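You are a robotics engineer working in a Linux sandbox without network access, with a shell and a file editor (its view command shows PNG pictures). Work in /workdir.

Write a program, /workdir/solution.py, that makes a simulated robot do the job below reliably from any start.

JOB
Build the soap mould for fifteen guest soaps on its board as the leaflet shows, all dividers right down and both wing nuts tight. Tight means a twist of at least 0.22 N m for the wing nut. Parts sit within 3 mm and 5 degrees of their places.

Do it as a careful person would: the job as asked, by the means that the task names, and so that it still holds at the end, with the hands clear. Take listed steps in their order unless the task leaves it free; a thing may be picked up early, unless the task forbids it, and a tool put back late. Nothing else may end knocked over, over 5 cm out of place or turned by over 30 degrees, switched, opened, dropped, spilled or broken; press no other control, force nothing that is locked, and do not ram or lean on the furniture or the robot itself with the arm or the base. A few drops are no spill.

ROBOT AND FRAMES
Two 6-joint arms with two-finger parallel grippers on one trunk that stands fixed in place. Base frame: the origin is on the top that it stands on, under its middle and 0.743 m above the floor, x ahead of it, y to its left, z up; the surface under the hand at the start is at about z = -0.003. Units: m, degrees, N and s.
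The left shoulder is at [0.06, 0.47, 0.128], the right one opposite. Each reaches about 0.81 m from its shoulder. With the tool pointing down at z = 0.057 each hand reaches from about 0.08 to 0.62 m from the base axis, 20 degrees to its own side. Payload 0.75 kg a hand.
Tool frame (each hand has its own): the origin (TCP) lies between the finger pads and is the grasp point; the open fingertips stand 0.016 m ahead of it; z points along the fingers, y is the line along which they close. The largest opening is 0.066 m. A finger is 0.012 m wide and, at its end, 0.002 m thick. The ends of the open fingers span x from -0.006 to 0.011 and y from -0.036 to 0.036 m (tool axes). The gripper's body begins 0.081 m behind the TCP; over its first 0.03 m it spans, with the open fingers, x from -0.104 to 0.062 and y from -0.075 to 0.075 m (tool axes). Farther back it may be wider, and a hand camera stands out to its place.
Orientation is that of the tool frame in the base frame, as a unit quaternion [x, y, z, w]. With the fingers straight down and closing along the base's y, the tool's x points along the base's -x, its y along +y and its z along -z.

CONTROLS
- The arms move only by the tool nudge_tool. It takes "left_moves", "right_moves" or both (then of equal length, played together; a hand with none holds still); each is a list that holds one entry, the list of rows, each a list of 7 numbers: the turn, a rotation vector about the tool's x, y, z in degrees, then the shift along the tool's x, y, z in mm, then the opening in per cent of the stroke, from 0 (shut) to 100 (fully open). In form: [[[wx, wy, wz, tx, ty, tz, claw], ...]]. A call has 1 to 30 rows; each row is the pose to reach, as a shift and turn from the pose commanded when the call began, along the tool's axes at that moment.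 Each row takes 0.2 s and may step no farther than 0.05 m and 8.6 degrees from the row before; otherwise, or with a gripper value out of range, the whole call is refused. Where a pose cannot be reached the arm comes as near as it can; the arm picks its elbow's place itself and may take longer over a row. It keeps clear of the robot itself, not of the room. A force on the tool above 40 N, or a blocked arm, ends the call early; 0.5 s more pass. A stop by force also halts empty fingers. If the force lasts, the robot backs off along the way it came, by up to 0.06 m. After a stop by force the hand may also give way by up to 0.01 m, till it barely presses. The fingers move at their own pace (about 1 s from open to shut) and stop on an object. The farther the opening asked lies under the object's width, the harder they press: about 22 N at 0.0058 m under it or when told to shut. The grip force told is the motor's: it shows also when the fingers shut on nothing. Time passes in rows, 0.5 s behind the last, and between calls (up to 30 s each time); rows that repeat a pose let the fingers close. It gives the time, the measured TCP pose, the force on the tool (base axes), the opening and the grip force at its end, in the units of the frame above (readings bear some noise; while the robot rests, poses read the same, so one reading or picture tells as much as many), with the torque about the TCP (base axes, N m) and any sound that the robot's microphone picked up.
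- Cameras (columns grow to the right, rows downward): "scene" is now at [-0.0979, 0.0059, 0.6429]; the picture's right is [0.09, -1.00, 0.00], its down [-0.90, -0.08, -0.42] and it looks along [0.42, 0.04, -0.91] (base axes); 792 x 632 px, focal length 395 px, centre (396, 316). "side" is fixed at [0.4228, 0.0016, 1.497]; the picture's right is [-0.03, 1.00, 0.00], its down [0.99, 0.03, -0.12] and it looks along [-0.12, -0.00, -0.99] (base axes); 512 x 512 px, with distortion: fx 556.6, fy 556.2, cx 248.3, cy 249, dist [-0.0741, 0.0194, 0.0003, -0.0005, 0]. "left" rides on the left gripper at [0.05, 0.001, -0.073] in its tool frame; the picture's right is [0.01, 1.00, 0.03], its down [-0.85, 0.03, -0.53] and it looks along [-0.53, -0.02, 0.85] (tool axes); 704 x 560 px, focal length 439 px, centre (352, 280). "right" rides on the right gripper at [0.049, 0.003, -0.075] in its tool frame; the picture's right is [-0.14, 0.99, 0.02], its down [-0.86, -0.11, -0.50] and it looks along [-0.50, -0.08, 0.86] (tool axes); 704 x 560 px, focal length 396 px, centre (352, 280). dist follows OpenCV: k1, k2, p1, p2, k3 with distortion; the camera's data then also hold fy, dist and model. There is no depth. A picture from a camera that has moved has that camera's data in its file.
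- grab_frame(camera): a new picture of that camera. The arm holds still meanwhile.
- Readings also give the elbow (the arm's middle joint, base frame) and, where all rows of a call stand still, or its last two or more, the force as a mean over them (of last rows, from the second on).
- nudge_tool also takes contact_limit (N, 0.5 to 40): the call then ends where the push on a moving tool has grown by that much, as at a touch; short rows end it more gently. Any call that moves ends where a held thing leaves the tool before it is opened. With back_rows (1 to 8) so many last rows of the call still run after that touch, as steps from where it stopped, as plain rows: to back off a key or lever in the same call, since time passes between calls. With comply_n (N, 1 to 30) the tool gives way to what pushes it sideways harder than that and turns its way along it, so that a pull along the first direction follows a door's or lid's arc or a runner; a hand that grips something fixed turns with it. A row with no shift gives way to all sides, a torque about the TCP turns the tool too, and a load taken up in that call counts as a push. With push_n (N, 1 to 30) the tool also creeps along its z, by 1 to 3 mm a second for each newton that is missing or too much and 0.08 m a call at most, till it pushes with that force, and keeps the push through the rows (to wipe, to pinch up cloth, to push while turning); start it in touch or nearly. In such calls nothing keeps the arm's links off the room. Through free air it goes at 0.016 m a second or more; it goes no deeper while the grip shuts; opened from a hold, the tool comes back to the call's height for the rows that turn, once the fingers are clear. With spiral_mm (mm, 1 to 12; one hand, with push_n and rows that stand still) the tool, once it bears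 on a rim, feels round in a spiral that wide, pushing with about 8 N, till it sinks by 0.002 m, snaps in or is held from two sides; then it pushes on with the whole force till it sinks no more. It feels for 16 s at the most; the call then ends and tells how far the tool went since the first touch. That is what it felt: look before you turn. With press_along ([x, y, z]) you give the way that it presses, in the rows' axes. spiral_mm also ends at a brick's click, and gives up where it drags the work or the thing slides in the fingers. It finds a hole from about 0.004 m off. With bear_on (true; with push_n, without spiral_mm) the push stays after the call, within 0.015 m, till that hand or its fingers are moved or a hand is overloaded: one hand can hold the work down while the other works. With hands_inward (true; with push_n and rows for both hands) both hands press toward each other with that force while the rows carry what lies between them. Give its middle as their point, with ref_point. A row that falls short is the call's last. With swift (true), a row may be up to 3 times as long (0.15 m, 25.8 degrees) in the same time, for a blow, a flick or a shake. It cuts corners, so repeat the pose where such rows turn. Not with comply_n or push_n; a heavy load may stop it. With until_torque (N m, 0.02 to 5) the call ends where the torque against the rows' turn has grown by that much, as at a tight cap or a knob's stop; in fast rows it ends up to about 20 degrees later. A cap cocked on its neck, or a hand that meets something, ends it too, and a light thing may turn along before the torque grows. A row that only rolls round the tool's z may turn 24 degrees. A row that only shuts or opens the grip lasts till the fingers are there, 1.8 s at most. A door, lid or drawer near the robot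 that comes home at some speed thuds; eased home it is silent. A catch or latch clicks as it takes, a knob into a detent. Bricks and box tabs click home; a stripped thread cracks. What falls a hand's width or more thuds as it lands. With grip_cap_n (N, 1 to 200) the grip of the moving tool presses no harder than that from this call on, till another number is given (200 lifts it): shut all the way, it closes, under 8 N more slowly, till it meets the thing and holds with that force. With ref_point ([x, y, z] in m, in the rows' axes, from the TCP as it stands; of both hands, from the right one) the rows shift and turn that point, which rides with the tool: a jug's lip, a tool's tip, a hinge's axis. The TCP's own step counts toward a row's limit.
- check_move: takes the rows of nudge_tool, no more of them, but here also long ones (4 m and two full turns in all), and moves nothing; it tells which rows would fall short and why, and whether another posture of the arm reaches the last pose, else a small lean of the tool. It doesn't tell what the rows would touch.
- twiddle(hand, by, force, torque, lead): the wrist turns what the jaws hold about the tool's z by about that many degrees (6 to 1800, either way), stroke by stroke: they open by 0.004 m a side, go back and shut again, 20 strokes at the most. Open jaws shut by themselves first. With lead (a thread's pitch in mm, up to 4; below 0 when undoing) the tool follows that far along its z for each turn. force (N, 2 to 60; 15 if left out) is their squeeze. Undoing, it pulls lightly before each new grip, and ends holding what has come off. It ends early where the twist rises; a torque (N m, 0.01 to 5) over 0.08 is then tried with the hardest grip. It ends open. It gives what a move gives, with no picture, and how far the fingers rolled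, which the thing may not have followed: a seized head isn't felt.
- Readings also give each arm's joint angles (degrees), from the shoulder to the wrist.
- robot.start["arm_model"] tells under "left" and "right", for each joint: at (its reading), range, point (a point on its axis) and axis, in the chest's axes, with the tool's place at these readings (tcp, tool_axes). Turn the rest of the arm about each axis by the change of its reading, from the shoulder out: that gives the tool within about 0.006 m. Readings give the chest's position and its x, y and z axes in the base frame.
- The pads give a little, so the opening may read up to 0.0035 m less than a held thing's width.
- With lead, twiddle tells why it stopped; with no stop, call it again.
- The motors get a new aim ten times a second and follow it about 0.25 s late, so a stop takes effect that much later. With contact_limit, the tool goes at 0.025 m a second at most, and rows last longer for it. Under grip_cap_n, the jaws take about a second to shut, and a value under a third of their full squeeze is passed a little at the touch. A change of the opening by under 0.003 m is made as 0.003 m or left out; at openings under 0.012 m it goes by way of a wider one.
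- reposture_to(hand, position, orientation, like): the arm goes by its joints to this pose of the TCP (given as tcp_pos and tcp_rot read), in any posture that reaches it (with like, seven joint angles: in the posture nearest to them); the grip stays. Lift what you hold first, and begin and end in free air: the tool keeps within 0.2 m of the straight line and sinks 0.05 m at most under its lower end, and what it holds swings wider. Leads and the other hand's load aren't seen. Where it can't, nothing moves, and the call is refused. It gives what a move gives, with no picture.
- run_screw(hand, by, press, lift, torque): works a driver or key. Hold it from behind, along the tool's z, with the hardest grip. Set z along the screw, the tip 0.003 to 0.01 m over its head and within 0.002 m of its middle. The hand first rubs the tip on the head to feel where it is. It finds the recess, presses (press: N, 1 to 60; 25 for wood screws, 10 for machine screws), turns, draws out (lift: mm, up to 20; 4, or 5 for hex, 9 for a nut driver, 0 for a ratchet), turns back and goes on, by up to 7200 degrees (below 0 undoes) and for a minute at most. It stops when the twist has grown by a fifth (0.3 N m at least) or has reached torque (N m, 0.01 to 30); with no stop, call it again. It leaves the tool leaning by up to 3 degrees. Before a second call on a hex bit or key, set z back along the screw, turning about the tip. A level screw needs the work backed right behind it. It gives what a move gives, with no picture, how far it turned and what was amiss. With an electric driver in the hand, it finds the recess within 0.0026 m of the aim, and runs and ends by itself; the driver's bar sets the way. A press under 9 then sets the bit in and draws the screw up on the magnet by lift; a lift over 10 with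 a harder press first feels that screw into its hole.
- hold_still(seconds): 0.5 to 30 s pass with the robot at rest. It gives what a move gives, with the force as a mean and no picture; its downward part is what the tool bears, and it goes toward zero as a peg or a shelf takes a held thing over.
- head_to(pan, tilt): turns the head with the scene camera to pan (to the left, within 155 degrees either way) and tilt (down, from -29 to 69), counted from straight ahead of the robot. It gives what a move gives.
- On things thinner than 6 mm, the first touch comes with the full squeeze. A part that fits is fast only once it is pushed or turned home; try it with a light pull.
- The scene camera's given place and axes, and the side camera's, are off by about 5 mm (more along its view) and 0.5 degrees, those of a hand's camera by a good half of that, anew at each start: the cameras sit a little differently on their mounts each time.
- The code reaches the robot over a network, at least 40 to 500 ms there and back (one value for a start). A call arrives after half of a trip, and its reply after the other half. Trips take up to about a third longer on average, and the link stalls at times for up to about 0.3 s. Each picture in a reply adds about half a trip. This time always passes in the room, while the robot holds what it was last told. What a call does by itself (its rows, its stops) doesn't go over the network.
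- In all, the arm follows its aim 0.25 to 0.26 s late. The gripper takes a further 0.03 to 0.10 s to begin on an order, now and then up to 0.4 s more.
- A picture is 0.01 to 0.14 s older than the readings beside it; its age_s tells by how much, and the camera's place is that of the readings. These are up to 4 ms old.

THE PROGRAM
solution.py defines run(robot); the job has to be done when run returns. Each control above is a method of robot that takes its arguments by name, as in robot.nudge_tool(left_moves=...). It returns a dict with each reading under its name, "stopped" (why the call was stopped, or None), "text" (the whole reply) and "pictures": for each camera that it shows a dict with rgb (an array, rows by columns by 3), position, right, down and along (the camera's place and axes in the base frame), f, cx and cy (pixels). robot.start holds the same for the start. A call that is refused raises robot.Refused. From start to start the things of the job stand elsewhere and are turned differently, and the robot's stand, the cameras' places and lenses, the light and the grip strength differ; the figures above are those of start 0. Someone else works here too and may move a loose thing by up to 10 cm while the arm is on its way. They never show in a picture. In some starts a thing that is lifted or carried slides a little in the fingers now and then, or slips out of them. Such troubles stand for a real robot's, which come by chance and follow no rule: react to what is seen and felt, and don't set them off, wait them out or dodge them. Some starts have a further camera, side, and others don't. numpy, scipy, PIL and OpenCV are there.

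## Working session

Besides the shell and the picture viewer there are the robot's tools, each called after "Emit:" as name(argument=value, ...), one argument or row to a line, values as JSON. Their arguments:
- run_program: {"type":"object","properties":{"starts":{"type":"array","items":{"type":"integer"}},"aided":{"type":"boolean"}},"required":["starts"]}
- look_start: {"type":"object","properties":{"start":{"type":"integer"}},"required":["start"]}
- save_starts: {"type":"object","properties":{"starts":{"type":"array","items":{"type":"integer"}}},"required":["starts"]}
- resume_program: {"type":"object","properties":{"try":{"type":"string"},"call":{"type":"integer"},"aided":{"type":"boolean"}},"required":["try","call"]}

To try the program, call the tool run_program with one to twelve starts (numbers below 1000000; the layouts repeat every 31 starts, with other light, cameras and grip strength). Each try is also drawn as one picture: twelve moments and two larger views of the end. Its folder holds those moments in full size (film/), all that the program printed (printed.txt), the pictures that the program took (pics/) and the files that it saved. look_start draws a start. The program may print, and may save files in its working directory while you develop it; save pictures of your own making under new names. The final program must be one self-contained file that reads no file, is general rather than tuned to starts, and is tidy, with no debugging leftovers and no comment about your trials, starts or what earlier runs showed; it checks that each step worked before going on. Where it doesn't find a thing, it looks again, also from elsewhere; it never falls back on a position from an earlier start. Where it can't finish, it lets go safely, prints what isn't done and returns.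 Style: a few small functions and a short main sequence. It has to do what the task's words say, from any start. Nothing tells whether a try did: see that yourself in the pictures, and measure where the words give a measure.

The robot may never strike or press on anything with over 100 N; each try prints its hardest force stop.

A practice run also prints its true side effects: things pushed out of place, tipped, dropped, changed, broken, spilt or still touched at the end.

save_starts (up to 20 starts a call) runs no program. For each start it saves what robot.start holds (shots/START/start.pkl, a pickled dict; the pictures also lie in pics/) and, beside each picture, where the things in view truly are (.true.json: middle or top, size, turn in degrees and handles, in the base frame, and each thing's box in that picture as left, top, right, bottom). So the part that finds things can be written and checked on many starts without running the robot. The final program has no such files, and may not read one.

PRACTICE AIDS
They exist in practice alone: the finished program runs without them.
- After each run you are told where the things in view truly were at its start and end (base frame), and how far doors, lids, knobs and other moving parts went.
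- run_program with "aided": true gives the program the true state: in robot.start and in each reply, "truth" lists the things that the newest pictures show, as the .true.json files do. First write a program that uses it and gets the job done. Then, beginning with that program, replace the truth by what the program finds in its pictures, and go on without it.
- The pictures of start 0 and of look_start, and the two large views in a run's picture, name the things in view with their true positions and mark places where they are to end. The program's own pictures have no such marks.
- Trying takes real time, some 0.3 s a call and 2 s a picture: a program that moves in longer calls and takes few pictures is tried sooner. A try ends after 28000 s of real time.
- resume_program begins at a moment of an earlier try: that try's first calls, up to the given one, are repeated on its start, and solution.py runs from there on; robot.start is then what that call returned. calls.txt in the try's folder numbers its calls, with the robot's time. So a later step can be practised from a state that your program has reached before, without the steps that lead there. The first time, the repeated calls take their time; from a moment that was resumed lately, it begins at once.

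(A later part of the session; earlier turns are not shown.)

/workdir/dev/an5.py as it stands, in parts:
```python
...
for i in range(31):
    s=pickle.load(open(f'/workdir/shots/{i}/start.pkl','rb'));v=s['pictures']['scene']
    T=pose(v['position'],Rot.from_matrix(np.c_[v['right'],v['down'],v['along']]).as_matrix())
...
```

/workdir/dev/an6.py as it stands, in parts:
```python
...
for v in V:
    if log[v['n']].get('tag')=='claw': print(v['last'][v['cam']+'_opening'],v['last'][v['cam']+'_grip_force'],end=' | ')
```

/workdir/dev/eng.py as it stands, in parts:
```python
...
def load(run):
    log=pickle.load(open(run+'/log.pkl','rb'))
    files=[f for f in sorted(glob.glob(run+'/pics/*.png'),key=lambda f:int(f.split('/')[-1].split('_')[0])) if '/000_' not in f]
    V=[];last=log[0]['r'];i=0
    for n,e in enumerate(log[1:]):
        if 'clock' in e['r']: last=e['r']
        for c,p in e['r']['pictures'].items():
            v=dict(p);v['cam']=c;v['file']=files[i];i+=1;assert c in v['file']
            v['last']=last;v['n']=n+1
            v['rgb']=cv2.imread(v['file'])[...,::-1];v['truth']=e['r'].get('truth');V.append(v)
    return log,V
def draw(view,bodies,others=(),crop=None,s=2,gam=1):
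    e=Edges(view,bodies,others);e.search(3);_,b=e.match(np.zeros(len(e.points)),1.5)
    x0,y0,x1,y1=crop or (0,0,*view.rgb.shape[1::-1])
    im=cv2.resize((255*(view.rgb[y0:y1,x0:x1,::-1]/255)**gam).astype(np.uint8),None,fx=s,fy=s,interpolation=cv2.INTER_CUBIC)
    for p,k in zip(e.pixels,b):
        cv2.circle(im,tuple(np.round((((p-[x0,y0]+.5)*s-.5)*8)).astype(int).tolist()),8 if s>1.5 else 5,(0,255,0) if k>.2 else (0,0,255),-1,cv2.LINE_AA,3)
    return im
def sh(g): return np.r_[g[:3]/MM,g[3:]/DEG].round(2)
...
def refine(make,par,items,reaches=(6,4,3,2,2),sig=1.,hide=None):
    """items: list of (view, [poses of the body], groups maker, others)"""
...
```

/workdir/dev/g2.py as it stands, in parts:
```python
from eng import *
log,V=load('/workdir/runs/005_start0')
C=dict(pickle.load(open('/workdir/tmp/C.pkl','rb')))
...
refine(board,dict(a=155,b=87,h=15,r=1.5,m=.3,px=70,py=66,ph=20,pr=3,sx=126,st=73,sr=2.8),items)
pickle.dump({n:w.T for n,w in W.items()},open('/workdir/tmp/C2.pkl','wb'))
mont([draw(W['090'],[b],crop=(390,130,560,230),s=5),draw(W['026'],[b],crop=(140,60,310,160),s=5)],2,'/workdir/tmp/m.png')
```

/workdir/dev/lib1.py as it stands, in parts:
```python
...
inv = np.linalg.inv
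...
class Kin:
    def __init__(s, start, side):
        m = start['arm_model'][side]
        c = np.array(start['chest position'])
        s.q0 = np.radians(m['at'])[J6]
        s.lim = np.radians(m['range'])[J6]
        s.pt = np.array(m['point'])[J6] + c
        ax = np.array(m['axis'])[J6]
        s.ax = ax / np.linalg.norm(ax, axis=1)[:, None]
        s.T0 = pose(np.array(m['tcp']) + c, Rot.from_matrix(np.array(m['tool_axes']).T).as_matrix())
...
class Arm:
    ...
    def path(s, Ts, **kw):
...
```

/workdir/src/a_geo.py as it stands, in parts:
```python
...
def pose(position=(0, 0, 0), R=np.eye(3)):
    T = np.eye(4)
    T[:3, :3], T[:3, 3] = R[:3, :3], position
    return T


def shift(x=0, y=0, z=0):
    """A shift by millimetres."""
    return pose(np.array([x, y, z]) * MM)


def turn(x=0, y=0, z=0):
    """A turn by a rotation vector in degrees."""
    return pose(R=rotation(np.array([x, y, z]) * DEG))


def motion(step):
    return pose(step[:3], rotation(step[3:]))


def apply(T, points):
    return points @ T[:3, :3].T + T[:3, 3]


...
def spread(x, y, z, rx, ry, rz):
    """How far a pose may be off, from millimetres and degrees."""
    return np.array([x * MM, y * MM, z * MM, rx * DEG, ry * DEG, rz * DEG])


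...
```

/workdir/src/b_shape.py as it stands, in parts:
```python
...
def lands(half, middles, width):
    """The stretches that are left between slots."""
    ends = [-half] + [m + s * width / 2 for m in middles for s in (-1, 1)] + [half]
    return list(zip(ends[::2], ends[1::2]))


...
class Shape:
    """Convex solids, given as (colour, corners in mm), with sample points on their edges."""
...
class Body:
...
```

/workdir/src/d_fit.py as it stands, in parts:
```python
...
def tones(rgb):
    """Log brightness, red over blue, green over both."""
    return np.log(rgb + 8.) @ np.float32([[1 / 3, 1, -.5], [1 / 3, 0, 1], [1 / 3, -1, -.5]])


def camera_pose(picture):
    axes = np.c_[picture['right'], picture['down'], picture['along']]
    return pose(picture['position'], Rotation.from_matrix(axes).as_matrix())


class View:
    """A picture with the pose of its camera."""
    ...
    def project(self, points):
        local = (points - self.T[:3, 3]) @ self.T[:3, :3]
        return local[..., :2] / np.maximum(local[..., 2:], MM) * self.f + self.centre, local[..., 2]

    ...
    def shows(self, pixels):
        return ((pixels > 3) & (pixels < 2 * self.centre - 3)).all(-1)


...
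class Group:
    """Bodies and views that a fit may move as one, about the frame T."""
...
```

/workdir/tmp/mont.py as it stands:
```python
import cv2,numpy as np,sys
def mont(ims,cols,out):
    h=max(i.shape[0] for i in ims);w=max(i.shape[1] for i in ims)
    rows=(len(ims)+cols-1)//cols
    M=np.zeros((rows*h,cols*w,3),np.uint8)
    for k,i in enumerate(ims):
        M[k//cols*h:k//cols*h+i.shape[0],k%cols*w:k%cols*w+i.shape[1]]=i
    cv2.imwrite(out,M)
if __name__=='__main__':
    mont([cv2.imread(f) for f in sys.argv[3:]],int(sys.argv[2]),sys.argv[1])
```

View /workdir/tmp/m.png

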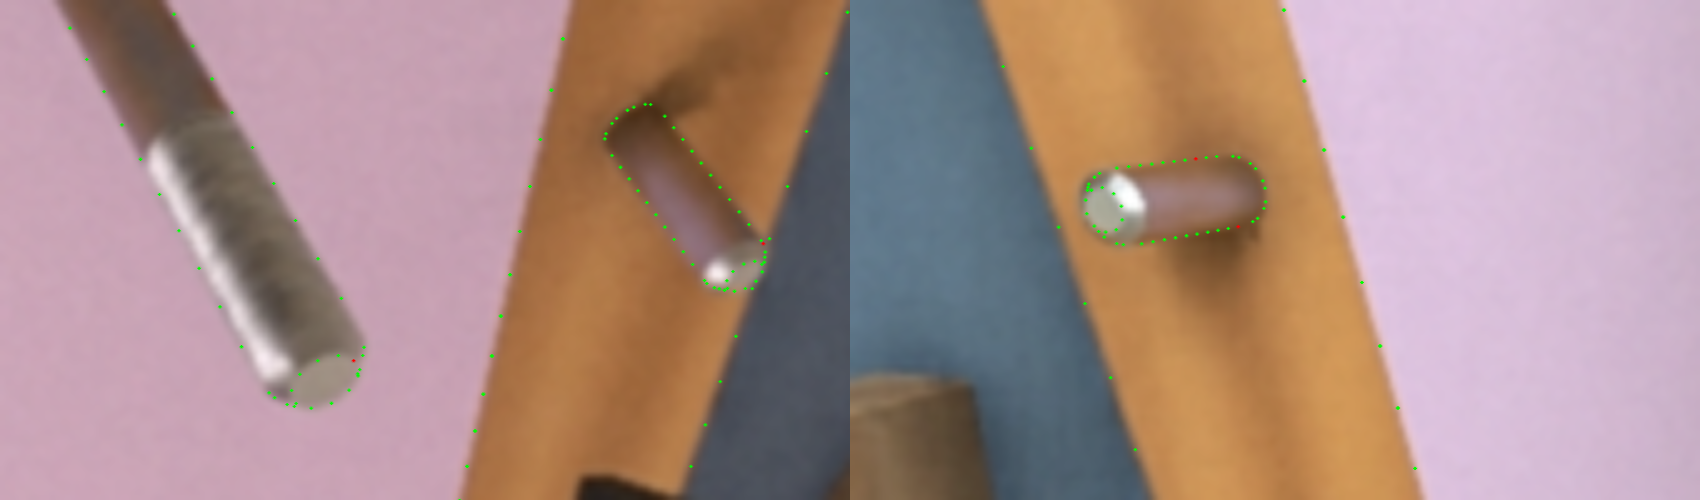

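```bash
cd /workdir; cat > src/e_kin.py <<'E'
# ---------------------------------------------------------------- the arms

UPPER_ARM, FOREARM, HAND_LENGTH, ELBOW_SET = np.hypot(.3, .06), .3, .1998, np.arctan(.2)
LOWEST, HIGHEST = np.array([-160, -95, 28, -120, -95, -171]) * DEG, np.array([160, 66, 172, 120, 123, 171]) * DEG


def about(axis, angles):
    return Rotation.from_rotvec(np.asarray(angles)[..., None] * np.eye(3)[axis]).as_matrix()


def forward(shoulder, joints):
    """The tool's pose at these joint angles."""
    swing, lift, elbow, twist, bend, roll = np.moveaxis(joints, -1, 0)
    plane = about(2, swing)
    forearm = plane @ about(1, lift + elbow)
    T = np.zeros(swing.shape + (4, 4)) + np.eye(4)
    T[..., :3, :3] = forearm @ about(2, twist) @ about(1, bend) @ about(2, roll)
    T[..., :3, 3] = (shoulder + UPPER_ARM * (plane @ about(1, lift + ELBOW_SET))[..., 2]
                     + FOREARM * forearm[..., 2] + HAND_LENGTH * T[..., :3, 2])
    return T


def inverse(shoulder, T):
    """The joint angles for a pose; out of reach, the elbow comes out straight."""
    x, y, z = np.moveaxis(T[..., :3, 3] - HAND_LENGTH * T[..., :3, 2] - shoulder, -1, 0)
    fold = np.arccos(np.clip((x * x + y * y + z * z - UPPER_ARM ** 2 - FOREARM ** 2) / (2 * UPPER_ARM * FOREARM), -1, 1))
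    swing, elbow = np.arctan2(y, x), fold + ELBOW_SET
    lift = (np.arctan2(np.hypot(x, y), z) - ELBOW_SET
            - np.arctan2(FOREARM * np.sin(fold), UPPER_ARM + FOREARM * np.cos(fold)))
    W = np.swapaxes(about(2, swing) @ about(1, lift + elbow), -1, -2) @ T[..., :3, :3]
    return np.stack([swing, lift, elbow, np.arctan2(W[..., 1, 2], W[..., 0, 2]),
                     np.arccos(np.clip(W[..., 2, 2], -1, 1)), np.arctan2(W[..., 2, 1], -W[..., 2, 0])], -1)


E
cat >> dev/eng.py <<'E'
def tcp(r,s): return pose(r[s+'_tcp_pos'],Rotation.from_quat(r[s+'_tcp_rot']).as_matrix())
SH={'left':np.array([.06,.47,.128]),'right':np.array([.06,-.47,.128])}
def jr(r,s): return np.radians(r[s+'_joint angles'])[[0,1,3,4,5,6]]*([1]*6 if s=='right' else [-1,1,1,-1,1,-1])
E
cat > dev/g3.py <<'E'
from eng import *
np.set_printoptions(formatter={'float':lambda x:'%5.2f'%x})
for st in(1,3,25):
    log=pickle.load(open(f'/workdir/runs/006_start{st}/log.pkl','rb'))
    for s in('right','left'):
        E=[e for e in log if e.get('side')==s and 'clock' in e['r']]
        G=np.array([sh(gap(forward(SH[s],jr(e['r'],s)),tcp(e['r'],s))) for e in E])
        if st==1: print('fk err',G.mean(0),G.std(0))
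        d=lambda e:(inverse(SH[s],tcp(e['r'],s))-inverse(SH[s],e['cmd']))/DEG
        print(st,s,'anchor',d(E[0]),'next',d(E[1]))
        S=[e for e in E if e.get('tag')=='step'];D=np.array([d(e) for e in S]).reshape(5,14,6)
        c=np.array([inverse(SH[s],e['cmd']) for e in S]).reshape(5,14,6);sg=np.sign(c[:,-1]-c[:,0])
        up=np.array([D[sg[:,j]>0,-4:,j].mean() for j in range(6)]);dn=np.array([D[sg[:,j]<0,-4:,j].mean() for j in range(6)])
        print('   mid',(up+dn)/2,'half',(dn-up)/2,'sd',D[:,-4:].std(1).mean(0))
        D=np.array([d(e) for e in E if e.get('tag')=='dither']);print('   dit',D.mean(0),'sd  ',D.std(0),'mm',np.std([sh(gap(e['cmd'],tcp(e['r'],s))) for e in E if e.get('tag')=='dither'],0))
        print('   last',[d(e)[1:3] for e in E[-4:]])
E
cd dev; time python3 g3.py
```

```text
fk err [-0.15 -0.25  0.27  0.05 -0.01 -0.09] [ 0.28  0.23  0.25  0.06  0.05  0.07]
1 right anchor [ 0.35  1.50 -0.25 -0.02 -0.21  0.12] next [-0.21 -0.18  1.42 -0.08 -0.15  0.20]
   mid [ 0.01  1.36  0.44  0.02 -0.12  0.09] half [ 0.11  1.17  0.38  0.20  0.08  0.11] sd [ 0.03  0.12  0.09  0.07  0.14  0.06]
   dit [ 0.01  1.30  0.51 -0.01 -0.05 -0.06] sd   [ 0.05  0.15  0.05  0.08  0.07  0.10] mm [ 0.33  0.32  1.05  0.16  0.05  0.09]
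   last [array([-0.11,  0.97]), array([ 0.33, -0.26]), array([-0.10,  1.27]), array([ 0.00,  1.04])]
fk err [-0.19  0.30  0.23 -0.05 -0.00  0.04] [ 0.26  0.20  0.26  0.06  0.06  0.06]
1 left anchor [-0.32  1.43 -0.33 -0.01  0.28 -0.09] next [ 0.19 -0.06  1.26 -0.06 -0.03 -0.30]
   mid [ 0.02  1.39  0.27  0.04  0.04  0.02] half [ 0.10  1.13  0.37  0.07  0.08  0.13] sd [ 0.05  0.06  0.09  0.09  0.09  0.08]
   dit [-0.00  1.31  0.31 -0.08  0.02 -0.10] sd   [ 0.06  0.12  0.13  0.05  0.12  0.11] mm [ 0.40  0.37  1.29  0.15  0.05  0.14]
   last [array([ 2.14, -0.10]), array([ 2.09, -0.28]), array([-0.04,  1.19]), array([-0.01,  1.07])]
3 right anchor [ 0.38  1.44 -0.06 -0.02 -0.34  0.26] next [-0.24 -0.48  1.59  0.12 -0.19  0.40]
   mid [-0.02  1.40  0.38 -0.02 -0.09 -0.05] half [ 0.11  1.17  0.43  0.14  0.12  0.13] sd [ 0.04  0.11  0.11  0.08  0.10  0.05]
   dit [-0.16  1.26  0.31 -0.03 -0.05 -0.21] sd   [ 0.09  0.23  0.26  0.12  0.14  0.21] mm [ 0.63  0.60  1.96  0.22  0.15  0.15]
   last [array([-0.16,  1.03]), array([ 0.17,  0.08]), array([ 0.00,  1.02]), array([-0.06,  1.11])]
3 left anchor [-0.27  1.37 -0.29  0.04 -0.28 -0.38] next [ 0.11 -0.42  1.95 -0.12 -0.14 -0.37]
   mid [-0.00  1.31  0.34  0.06  0.01 -0.00] half [ 0.07  1.04  0.44  0.07  0.14  0.12] sd [ 0.07  0.08  0.07  0.09  0.08  0.09]
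   dit [-0.00  1.24  0.42 -0.02 -0.03  0.07] sd   [ 0.12  0.26  0.13  0.08  0.13  0.14] mm [ 0.97  0.59  1.85  0.18  0.13  0.15]
   last [array([ 1.88,  0.11]), array([ 1.81, -0.12]), array([ 0.03,  1.04]), array([ 0.00,  0.98])]
25 right anchor [ 0.01  1.26  0.01  0.08 -0.35 -0.09] next [ 0.03  0.05  0.64  0.09  0.12  0.67]
   mid [ 0.05  1.31  0.45 -0.09 -0.05  0.05] half [ 0.07  1.15  0.48  0.09  0.22  0.14] sd [ 0.07  0.09  0.09  0.10  0.11  0.09]
   dit [ 0.05  1.37  0.54 -0.08 -0.14  0.01] sd   [ 0.04  0.13  0.26  0.07  0.17  0.15] mm [ 0.35  0.48  1.41  0.17  0.15  0.15]
   last [array([-0.24,  1.13]), array([ 0.42,  0.02]), array([-0.08,  1.05]), array([ 0.04,  0.89])]
25 left anchor [-0.12  1.33 -0.07  0.03 -0.22  0.01] next [ 0.20 -0.45  1.74 -0.03 -0.23 -0.20]
   mid [ 0.06  1.37  0.22 -0.05  0.07  0.05] half [ 0.12  1.27  0.25  0.09  0.09  0.07] sd [ 0.06  0.10  0.11  0.11  0.10  0.13]
   dit [-0.04  1.36  0.39 -0.01 -0.07 -0.05] sd   [ 0.08  0.10  0.18  0.04  0.12  0.09] mm [ 0.67  0.38  1.60  0.18  0.08  0.07]
   last [array([ 2.15, -0.15]), array([ 2.12, -0.28]), array([ 0.01,  1.05]), array([-0.02,  1.10])]
real	0m0.665s
user	0m0.794s
sys	0m0.050s
```

```bash
cd /workdir; cat > dev/g4.py <<'E'
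from eng import *
BLACK=(-1.6,.2,0)
def finger(x0,x1,t0,xa,xb,t1,y0,toe,zt):
    return Shape([(BLACK,np.r_[box(x0,x1,y0,y0+t0,zt,zt)[::2],box(xa,xb,y0+toe,y0+toe+t1,-34,-34)[::2]]),(ROBOT,np.r_[box(xa,xb,y0+toe-1,20,-33,-33)[::2],box(-28,29,-1,22,-45,-75)])])
par=dict(x0=-4,x1=7,t0=2,xa=-20,xb=20,t1=14,y0=0,toe=1,zt=16)
S=finger(**par)
items=[]
for st in(1,3,25):
    log,V=load(f'/workdir/runs/006_start{st}')
    for s in('left','right'):
        X=inv(tcp(log[0]['r'],s))@camera_pose(log[0]['r']['pictures'][s])
        U=[v for v in V if v['cam']==s and log[v['n']].get('tag')=='claw'][:3]
        W=[View(v,X) for v in U];g=Group(W,X,spread(1.5,1.5,1.5,.2,.2,.2))
        for v,w in zip(U,W): items.append((w,v['last'][s+'_opening'],g))
for i in range(31):
    r=pickle.load(open(f'/workdir/shots/{i}/start.pkl','rb'))
    for s in('left','right'):
        X=inv(tcp(r,s))@camera_pose(r['pictures'][s]);w=View(r['pictures'][s],X);items.append((w,r[s+'_opening'],Group([w],X,spread(1.5,1.5,1.5,.2,.2,.2))))
M=np.diag([1.,-1,1,1])
its=[(w,[Body(S,shift(y=o*500)),Body(S,M@shift(y=o*500))],[],[g],[]) for w,o,g in items]
for it in its:
    w=it[0];w.real=w.rgb;w.X=w.T;l=tones(w.rgb)[...,0];w.rgb=cv2.GaussianBlur(np.repeat(np.where(l>np.percentile(l,25)+.55,150,30)[...,None],3,2).astype(np.float32),(0,0),1)
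par=refine(finger,par,its,reaches=(30,20,12,8),sig=3)
for it in its: it[0].rgb=it[0].real
par=refine(finger,par,its,reaches=(6,3,2),sig=3)
G=np.array([sh(gap(it[0].X,it[0].T)) for it in its[18:]]);print(G.mean(0),G.std(0),abs(G).max(0),G[:2])
mont([draw(its[k][0],its[k][1],s=1,gam=.5) for k in(0,2,4,19)],2,'/workdir/tmp/m.png')
E
cd dev; time python3 g4.py
```

```text
x0=-1.98(0.19) x1=9.07(0.19) t0=0.82(0.09) xa=-19.83(0.20) xb=18.94(0.19) t1=19.42(0.14) y0=-0.50(0.09) toe=5.62(0.09) zt=18.77(0.19) res 0.19 share 0.46
x0=-1.16(0.19) x1=8.86(0.19) t0=1.58(0.03) xa=-19.57(0.20) xb=19.02(0.19) t1=19.25(0.08) y0=-0.08(0.01) toe=5.11(0.04) zt=17.25(0.19) res 0.1 share 0.81
[-0.03  0.58  0.04 -0.01  0.    0.01] [2.12 1.94 3.05 0.21 0.17 0.21] [4.56 5.37 7.83 0.58 0.49 0.83] [[-0.47  1.61  1.98 -0.18 -0.4  -0.04]
 [-2.79 -0.27  3.64  0.14  0.07  0.35]]
real	0m11.332s
user	0m12.472s
sys	0m1.326s
```

View /workdir/tmp/m.png

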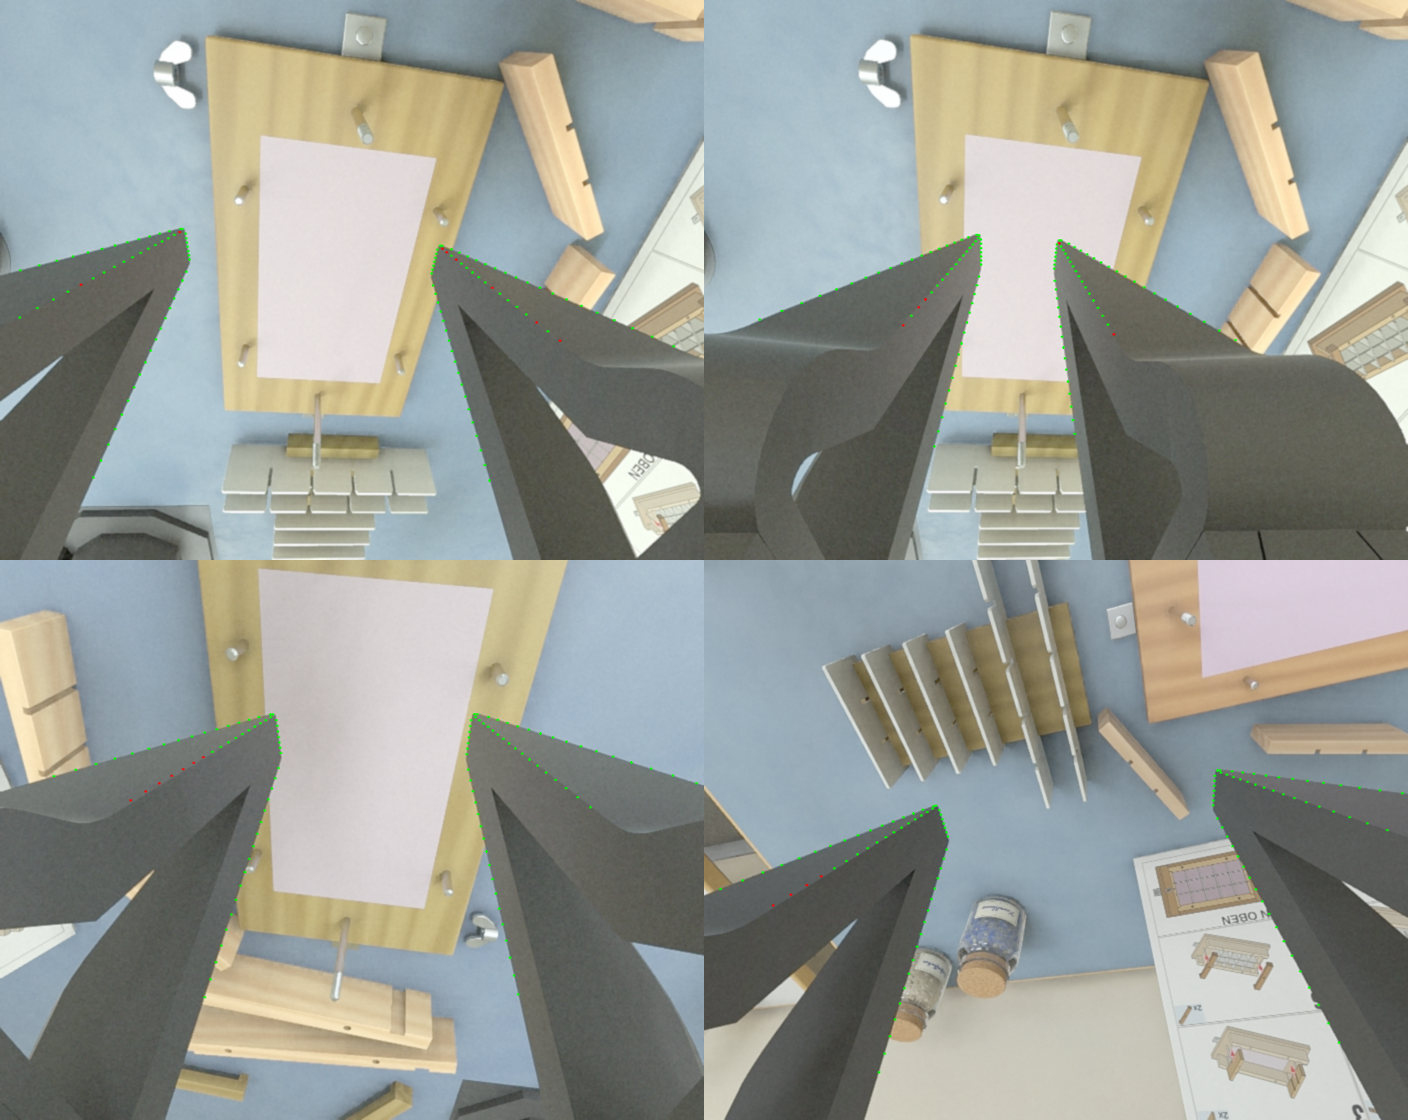

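```bash
cd /workdir; cat > dev/g5.py <<'E'
from eng import *
log,V=load('/workdir/runs/005_start0')
C=pickle.load(open('/workdir/tmp/C2.pkl','rb'))
N={v['file'].split('/')[-1][:3]:v for v in V if v['cam']!='scene'}
r0=log[0]['r'];X={s:inv(tcp(r0,s))@camera_pose(r0['pictures'][s]) for s in SH}
for v in N.values(): v['q']=inverse(SH[v['cam']],camera_pose(v)@inv(X[v['cam']]))
def cam(v,x):
    y=x[4:16] if v['cam']=='left' else x[16:28]
    return forward(SH[v['cam']],v['q']+y[:6])@X[v['cam']]@motion(y[6:])
Bf=lambda x:pose([.2868,0,.014]+x[:3],turn(z=91.55+x[3]/DEG))
U=[n for n in C if N[n]['q'][2]>.5]
res=lambda x:np.array([sh(gap(cam(N[n],x),Bf(x)@C[n])*1e4)/1e4 for n in U])
res=lambda x:np.array([gap(cam(N[n],x),Bf(x)@C[n])/spread(1,1,1,1,1,1) for n in U])
s=least_squares(lambda x:np.r_[(res(x)*[2,2,1,7,7,7]).ravel(),x/np.r_[[.02]*4,np.tile(np.r_[[.07]*6,spread(2,2,3,.2,.2,.2)],2)]],np.zeros(28),loss='soft_l1');x=s.x;B=Bf(x)
print(res(x).std(0),B[:3,3]/MM,x[3]/DEG,x[4:10]/DEG,x[16:22]/DEG,sh(gap(X['left'],X['left']@motion(x[10:16]))),sh(gap(X['right'],X['right']@motion(x[22:28]))))
pickle.dump((B,{n:(B@C[n] if n in C else cam(v,x),n in C,forward(SH[v['cam']],v['q']+(x[4:10] if v['cam']=='left' else x[16:22])),cam(v,x)) for n,v in N.items()}),open('/workdir/tmp/C3.pkl','wb'))
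print({tuple(np.round(pickle.load(open(f'/workdir/shots/{i}/start.pkl','rb'))['arm_model']['left']['point'][1],3)) for i in range(31)})
for i in range(31):
    seen={(t['name'],tuple(t['centre'])) for f in glob.glob(f'/workdir/shots/{i}/pics/*.true.json') for t in json.load(open(f))['things']}
    d=[(round(norm(np.subtract(a[1],b[1])[:2]),3),b[0]) for a in seen for b in seen if 'jar' in a[0] and 'jar' not in b[0] and b[0]!='leaflet']
    if d and min(d)[0]<.22: print(i,min(d),end=' ')
E
cd dev; time python3 g5.py; cd ..; python3 -c "
import sys; sys.path.insert(0,'tmp')
from mont import *
mont([cv2.imread(f'shots/{i}/pics/000_scene.png')[100:] for i in (13,16)],2,f'tmp/m.png')"
```

```text
[0.69 0.57 1.31 0.05 0.09 0.09] [287.19   0.29   8.48] 0.16314007962687907 [-0.84  0.8  -0.65  4.25  0.79 -0.26] [ 2.25  1.23 -0.76 -5.37 -1.06  5.2 ] [-1.25  1.06  1.87  0.11 -0.35 -0.01] [-3.64 -0.6   3.89  0.04  0.1   0.01]
{(np.float64(0.06), np.float64(0.47), np.float64(0.0))}
real	0m3.058s
user	0m3.052s
sys	0m0.135s
```

View /workdir/tmp/m.png

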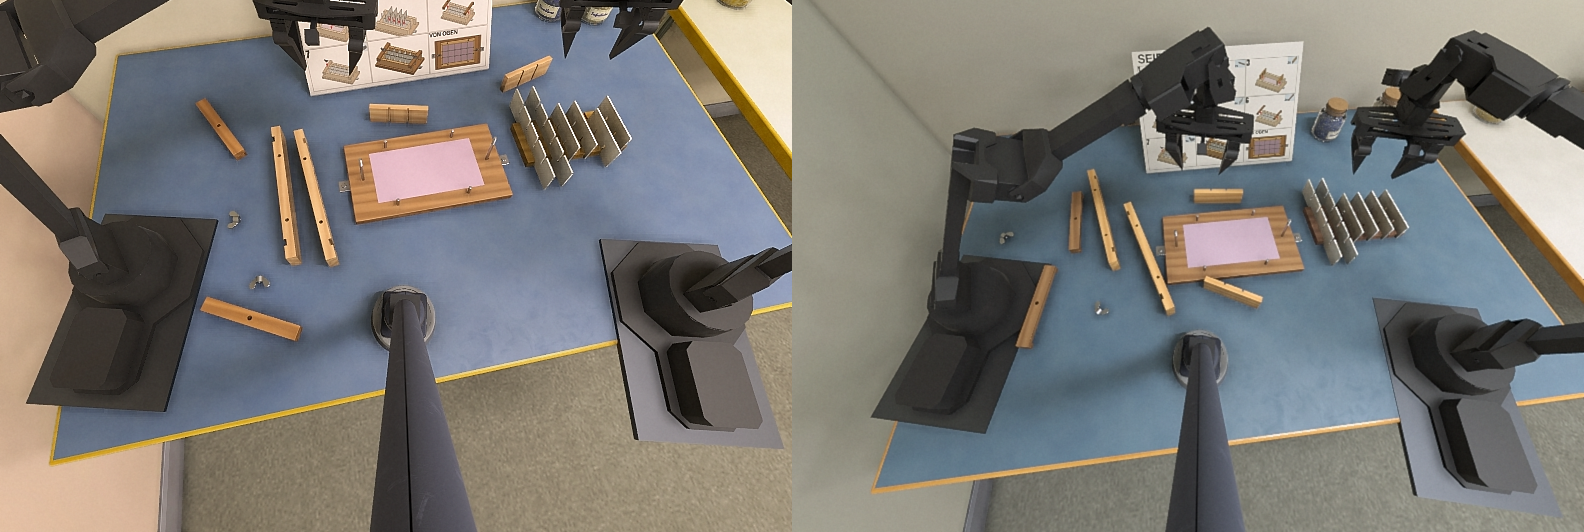

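```bash
cd /workdir; cat > dev/g6.py <<'E'
from eng import *
log,V=load('/workdir/runs/005_start0')
B,C=pickle.load(open('/workdir/tmp/C3.pkl','rb'))
N={v['file'].split('/')[-1][:3]:v for v in V if v['cam']!='scene'}
BLACK=(-1.6,.2,0)
FINGER=Shape([(ROBOT,np.r_[box(-3,11,-1,3,19,19)[::2],box(-22,22,3,26,-34,-34)[::2]]),(ROBOT,np.r_[box(-20,20,4,25,-33,-33)[::2],box(-28,29,-1,22,-45,-75)])])
M=np.diag([1.,-1,1,1])
W={n:View(N[n],C[n][0]) for n in N}
F={n:[Body(FINGER,C[n][0]@inv(C[n][3])@C[n][2]@m@shift(y=33)) for m in(np.eye(4),M)] for n in N}
th=log[0]['r']['truth'];zt=B[2,3]-.017
sp={'long wall':LONG_WALL,'end wall':END_WALL,'long divider':LONG_DIVIDER,'short divider':SHORT_DIVIDER,'clamp bar':BAR}
P=[]
for t in th:
    if t['name'] in sp:
        b=Body(sp[t['name']],pose([*t['centre'][:2],zt+(.004 if 'div' in t['name'] else 0)],turn(z=t['yaw']+(90 if 'bar' in t['name'] else 0))));b.name=t['name'];P.append(b)
board=Body(BOARD,B)
good=[n for n in N if C[n][1]]
for b in P:
    best=[]
    T0=b.T
    for fl in((0,180) if 'wall' in b.name else (0,)):
        b.T=T0@turn(z=fl)
        ns=sorted([n for n in N if W[n].shows(W[n].project(b.middle)[0]) and N[n]['last'][N[n]['cam']+'_joint angles'][3]>28],key=lambda n:norm(W[n].T[:3,3]-b.middle))[:6]
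        r=fit([W[n] for n in ns],[b],[Group([b],b.T,spread(3,3,2,.01,.01,1))],[o for o in P if o is not b],(12,6,3))
        best.append((r[0][0],fl,b.T))
    print(b.name,[round(x[0],2) for x in best],end=' ');b.T=max(best)[2];print(sh(gap(T0@turn(z=max(best)[1]),b.T)))
for n in N:
    if n not in good:
        T0=W[n].T;r=fit([W[n]],P,[Group([W[n],*F[n]],W[n].T,spread(2,2,2,.3,.3,.3))],F[n]+[board],(12,6,3));print(n,sh(gap(T0,W[n].T)),((r[0]*r[1]).sum()/r[1].sum()).round(2))
pickle.dump(([(b.name,b.T) for b in P],{n:W[n].T for n in N}),open('/workdir/tmp/C4.pkl','wb'))
def go(name,make,par,ns):
    mine=[b for b in P if b.name==name];rest=[b for b in P if b.name!=name]
    G=[Group([b],b.T,spread(1,1,1,.5,.2,.5)) for b in mine]
    return refine(make,par,[(W[n],mine,[],G+[Group([W[n],*F[n]],W[n].T,spread(1,1,1,.2,.2,.2)*(.2 if n in good else 1))],F[n]+rest+[board]) for n in ns],reaches=(4,3,2,2))
def lw(t,h,gx,gw,gd,hx,hy,hr): return Shape([(WOOD, box(-142, 142, -t, t-gd, 0, h))]+ [(WOOD, box(a, b, t-gd, t, 0, h)) for a, b in lands(142, (-gx, gx), gw)]+ [(HOLE, rod(x, hy, hr, h, h+.02, 14)) for x in (-hx, hx)])
go('long wall',lw,dict(t=9,h=45,gx=112.5,gw=13,gd=5,hx=70,hy=0,hr=3.5),['092','095','097','102','105','107','014','026','016'])
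def ew(L,t,h,gx,gw,gd): return Shape([(WOOD, box(-L, L, -t, t-gd, 0, h))]+ [(WOOD, box(a, b, t-gd, t, 0, h)) for a, b in lands(L, (-gx, gx), gw)])
go('end wall',ew,dict(L=61.5,t=6,h=45,gx=19.5,gw=4,gd=4),['048','050','053','014','026','023','021','028','080','075','043'])
def ld(L,t,h,p,gw,gz): return Shape([(PLATE, box(-L, L, -t, t, 0, gz))]+ [(PLATE, box(a, b, -t, t, gz, h)) for a, b in lands(L, np.array([-1.5,-.5,.5,1.5])*p, gw)])
go('long divider',ld,dict(L=109.5,t=1.5,h=52,p=43,gw=4,gz=26),['041','046','043','048','055','038'])
def sd(L,t,h,p,gw,gz): return Shape([(PLATE, box(-L, L, -t, t, gz,h))]+ [(PLATE, box(a, b, -t, t, 0,gz)) for a, b in lands(L, (-p,p), gw)])
go('short divider',sd,dict(L=56.5,t=1.5,h=52,p=19.5,gw=4,gz=26),['041','046','043','055','038'])
def bar(t,h,lip,li,hr): return Shape([(DARK_WOOD, box(-86, 86, -t, t, lip, h)), (HOLE, rod(0, 0, hr, h, h+.02, 14))]+ [(DARK_WOOD, box(s * li, s * 86, -t, t, 0, lip)) for s in (-1, 1)])
go('clamp bar',bar,dict(t=12,h=21,lip=8,li=77,hr=3.8),['100','095','097','102'])
def cr(n,name,p,s=8,w=50,h=36):
    bs=[b for b in P if b.name==name];c=[(W[n].project(apply(b.T,np.array(p)*[k,1,1]*MM))) for b in bs for k in(1,-1)]
    u=min([x for x in c if W[n].shows(x[0])],key=lambda x:x[1])[0].astype(int);u=np.clip(u,[w,h],[704-w,560-h])
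    return draw(W[n],bs,[b for b in P if b not in bs],crop=(u[0]-w,u[1]-h,u[0]+w,u[1]+h),s=5,gam=.8)
mont([cr('097','long wall',(112,6,40)),cr('097','long wall',(112,6,5)),cr('053','end wall',(19,5,38)),cr('053','end wall',(58,0,5)),cr('046','long divider',(64,0,42)),cr('046','long divider',(105,0,5)),cr('055','short divider',(45,0,40)),cr('100','clamp bar',(76,0,8)),cr('048','end wall',(58,0,5))],3,'/workdir/tmp/m.png')
E
cd dev; export OMP_NUM_THREADS=1; time python3 g6.py
```

```text
long wall [np.float64(0.39), np.float64(0.41)] [1.33 1.82 1.4  0.   0.   1.6 ]
end wall [np.float64(0.63), np.float64(0.73)] [ 1.38  3.88  0.01 -0.   -0.    1.08]
long wall [np.float64(0.41), np.float64(0.45)] [-1.38  1.61  3.48  0.    0.    0.85]
end wall [np.float64(0.54), np.float64(0.59)] [ 2.93  2.08  0.22 -0.    0.    0.66]
long divider [np.float64(0.7)] [ 3.25  1.51  1.49 -0.    0.    0.81]
long divider [np.float64(0.63)] [4.23 1.9  1.62 0.   0.01 0.73]
short divider [np.float64(0.56)] [4.05 2.21 1.88 0.   0.   0.85]
short divider [np.float64(0.73)] [5.43 0.61 0.32 0.   0.   0.56]
short divider [np.float64(0.69)] [6.76 0.25 0.22 0.   0.   0.86]
short divider [np.float64(0.61)] [ 5.88 -0.51  0.53 -0.    0.    0.56]
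clamp bar [np.float64(0.36)] [-1.13  2.04  2.39  0.    0.    0.11]
clamp bar [np.float64(0.26)] [-2.77 -6.46  6.01  0.    0.    1.16]
038 [-1.95  3.04 -1.52 -0.72 -0.42  0.04] 0.79
043 [ 0.1   0.48 -0.85 -0.29  0.02 -0.04] 0.82
046 [-0.58  0.03  0.65  0.14 -0.13  0.05] 0.88
048 [-1.38  0.78  0.76 -0.14 -0.09  0.09] 0.84
050 [-0.73 -0.16  0.33  0.02 -0.28  0.19] 0.95
053 [-0.01  0.36 -0.06  0.25 -0.19  0.04] 0.9
055 [ 2.18 -0.39 -0.08  0.15  0.43  0.29] 0.72
092 [ 2.98 -1.14 -3.65 -0.13  0.82 -0.6 ] 0.68
095 [-0.51 -0.7   0.34  0.14  0.02 -0.01] 0.82
097 [ 0.49 -0.98 -0.85  0.19 -0.01  0.22] 0.8
100 [-0.39 -1.1   1.28  0.01 -0.1  -0.05] 0.23
102 [-1.96 -0.08 -0.47 -0.2   0.07 -0.27] 0.69
105 [ 1.49 -1.96 -4.64 -0.1   0.14 -0.53] 0.73
107 [-0.37 -2.59 -4.25  0.06 -0.13 -0.07] 0.68
t=9.04(0.01) h=44.73(0.04) gx=112.01(0.03) gw=12.79(0.05) gd=4.93(0.07) hx=70.07(0.03) hy=-1.02(0.02) hr=3.46(0.01) res 0.12 share 0.92
L=61.34(0.08) t=5.90(0.01) h=44.56(0.08) gx=19.45(0.04) gw=4.06(0.05) gd=3.98(0.10) res 0.1 share 0.92
L=109.25(0.23) t=1.47(0.01) h=51.61(0.14) p=43.04(0.09) gw=3.96(0.03) gz=25.00(0.14) res 0.12 share 0.79
L=55.89(0.12) t=1.50(0.01) h=54.02(0.16) p=19.39(0.05) gw=3.95(0.05) gz=28.82(0.22) res 0.13 share 0.69
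t=12.08(0.05) h=20.20(0.13) lip=8.71(0.15) li=77.37(0.26) hr=3.74(0.03) res 0.13 share 0.68
real	0m8.783s
user	0m8.085s
sys	0m0.399s
```

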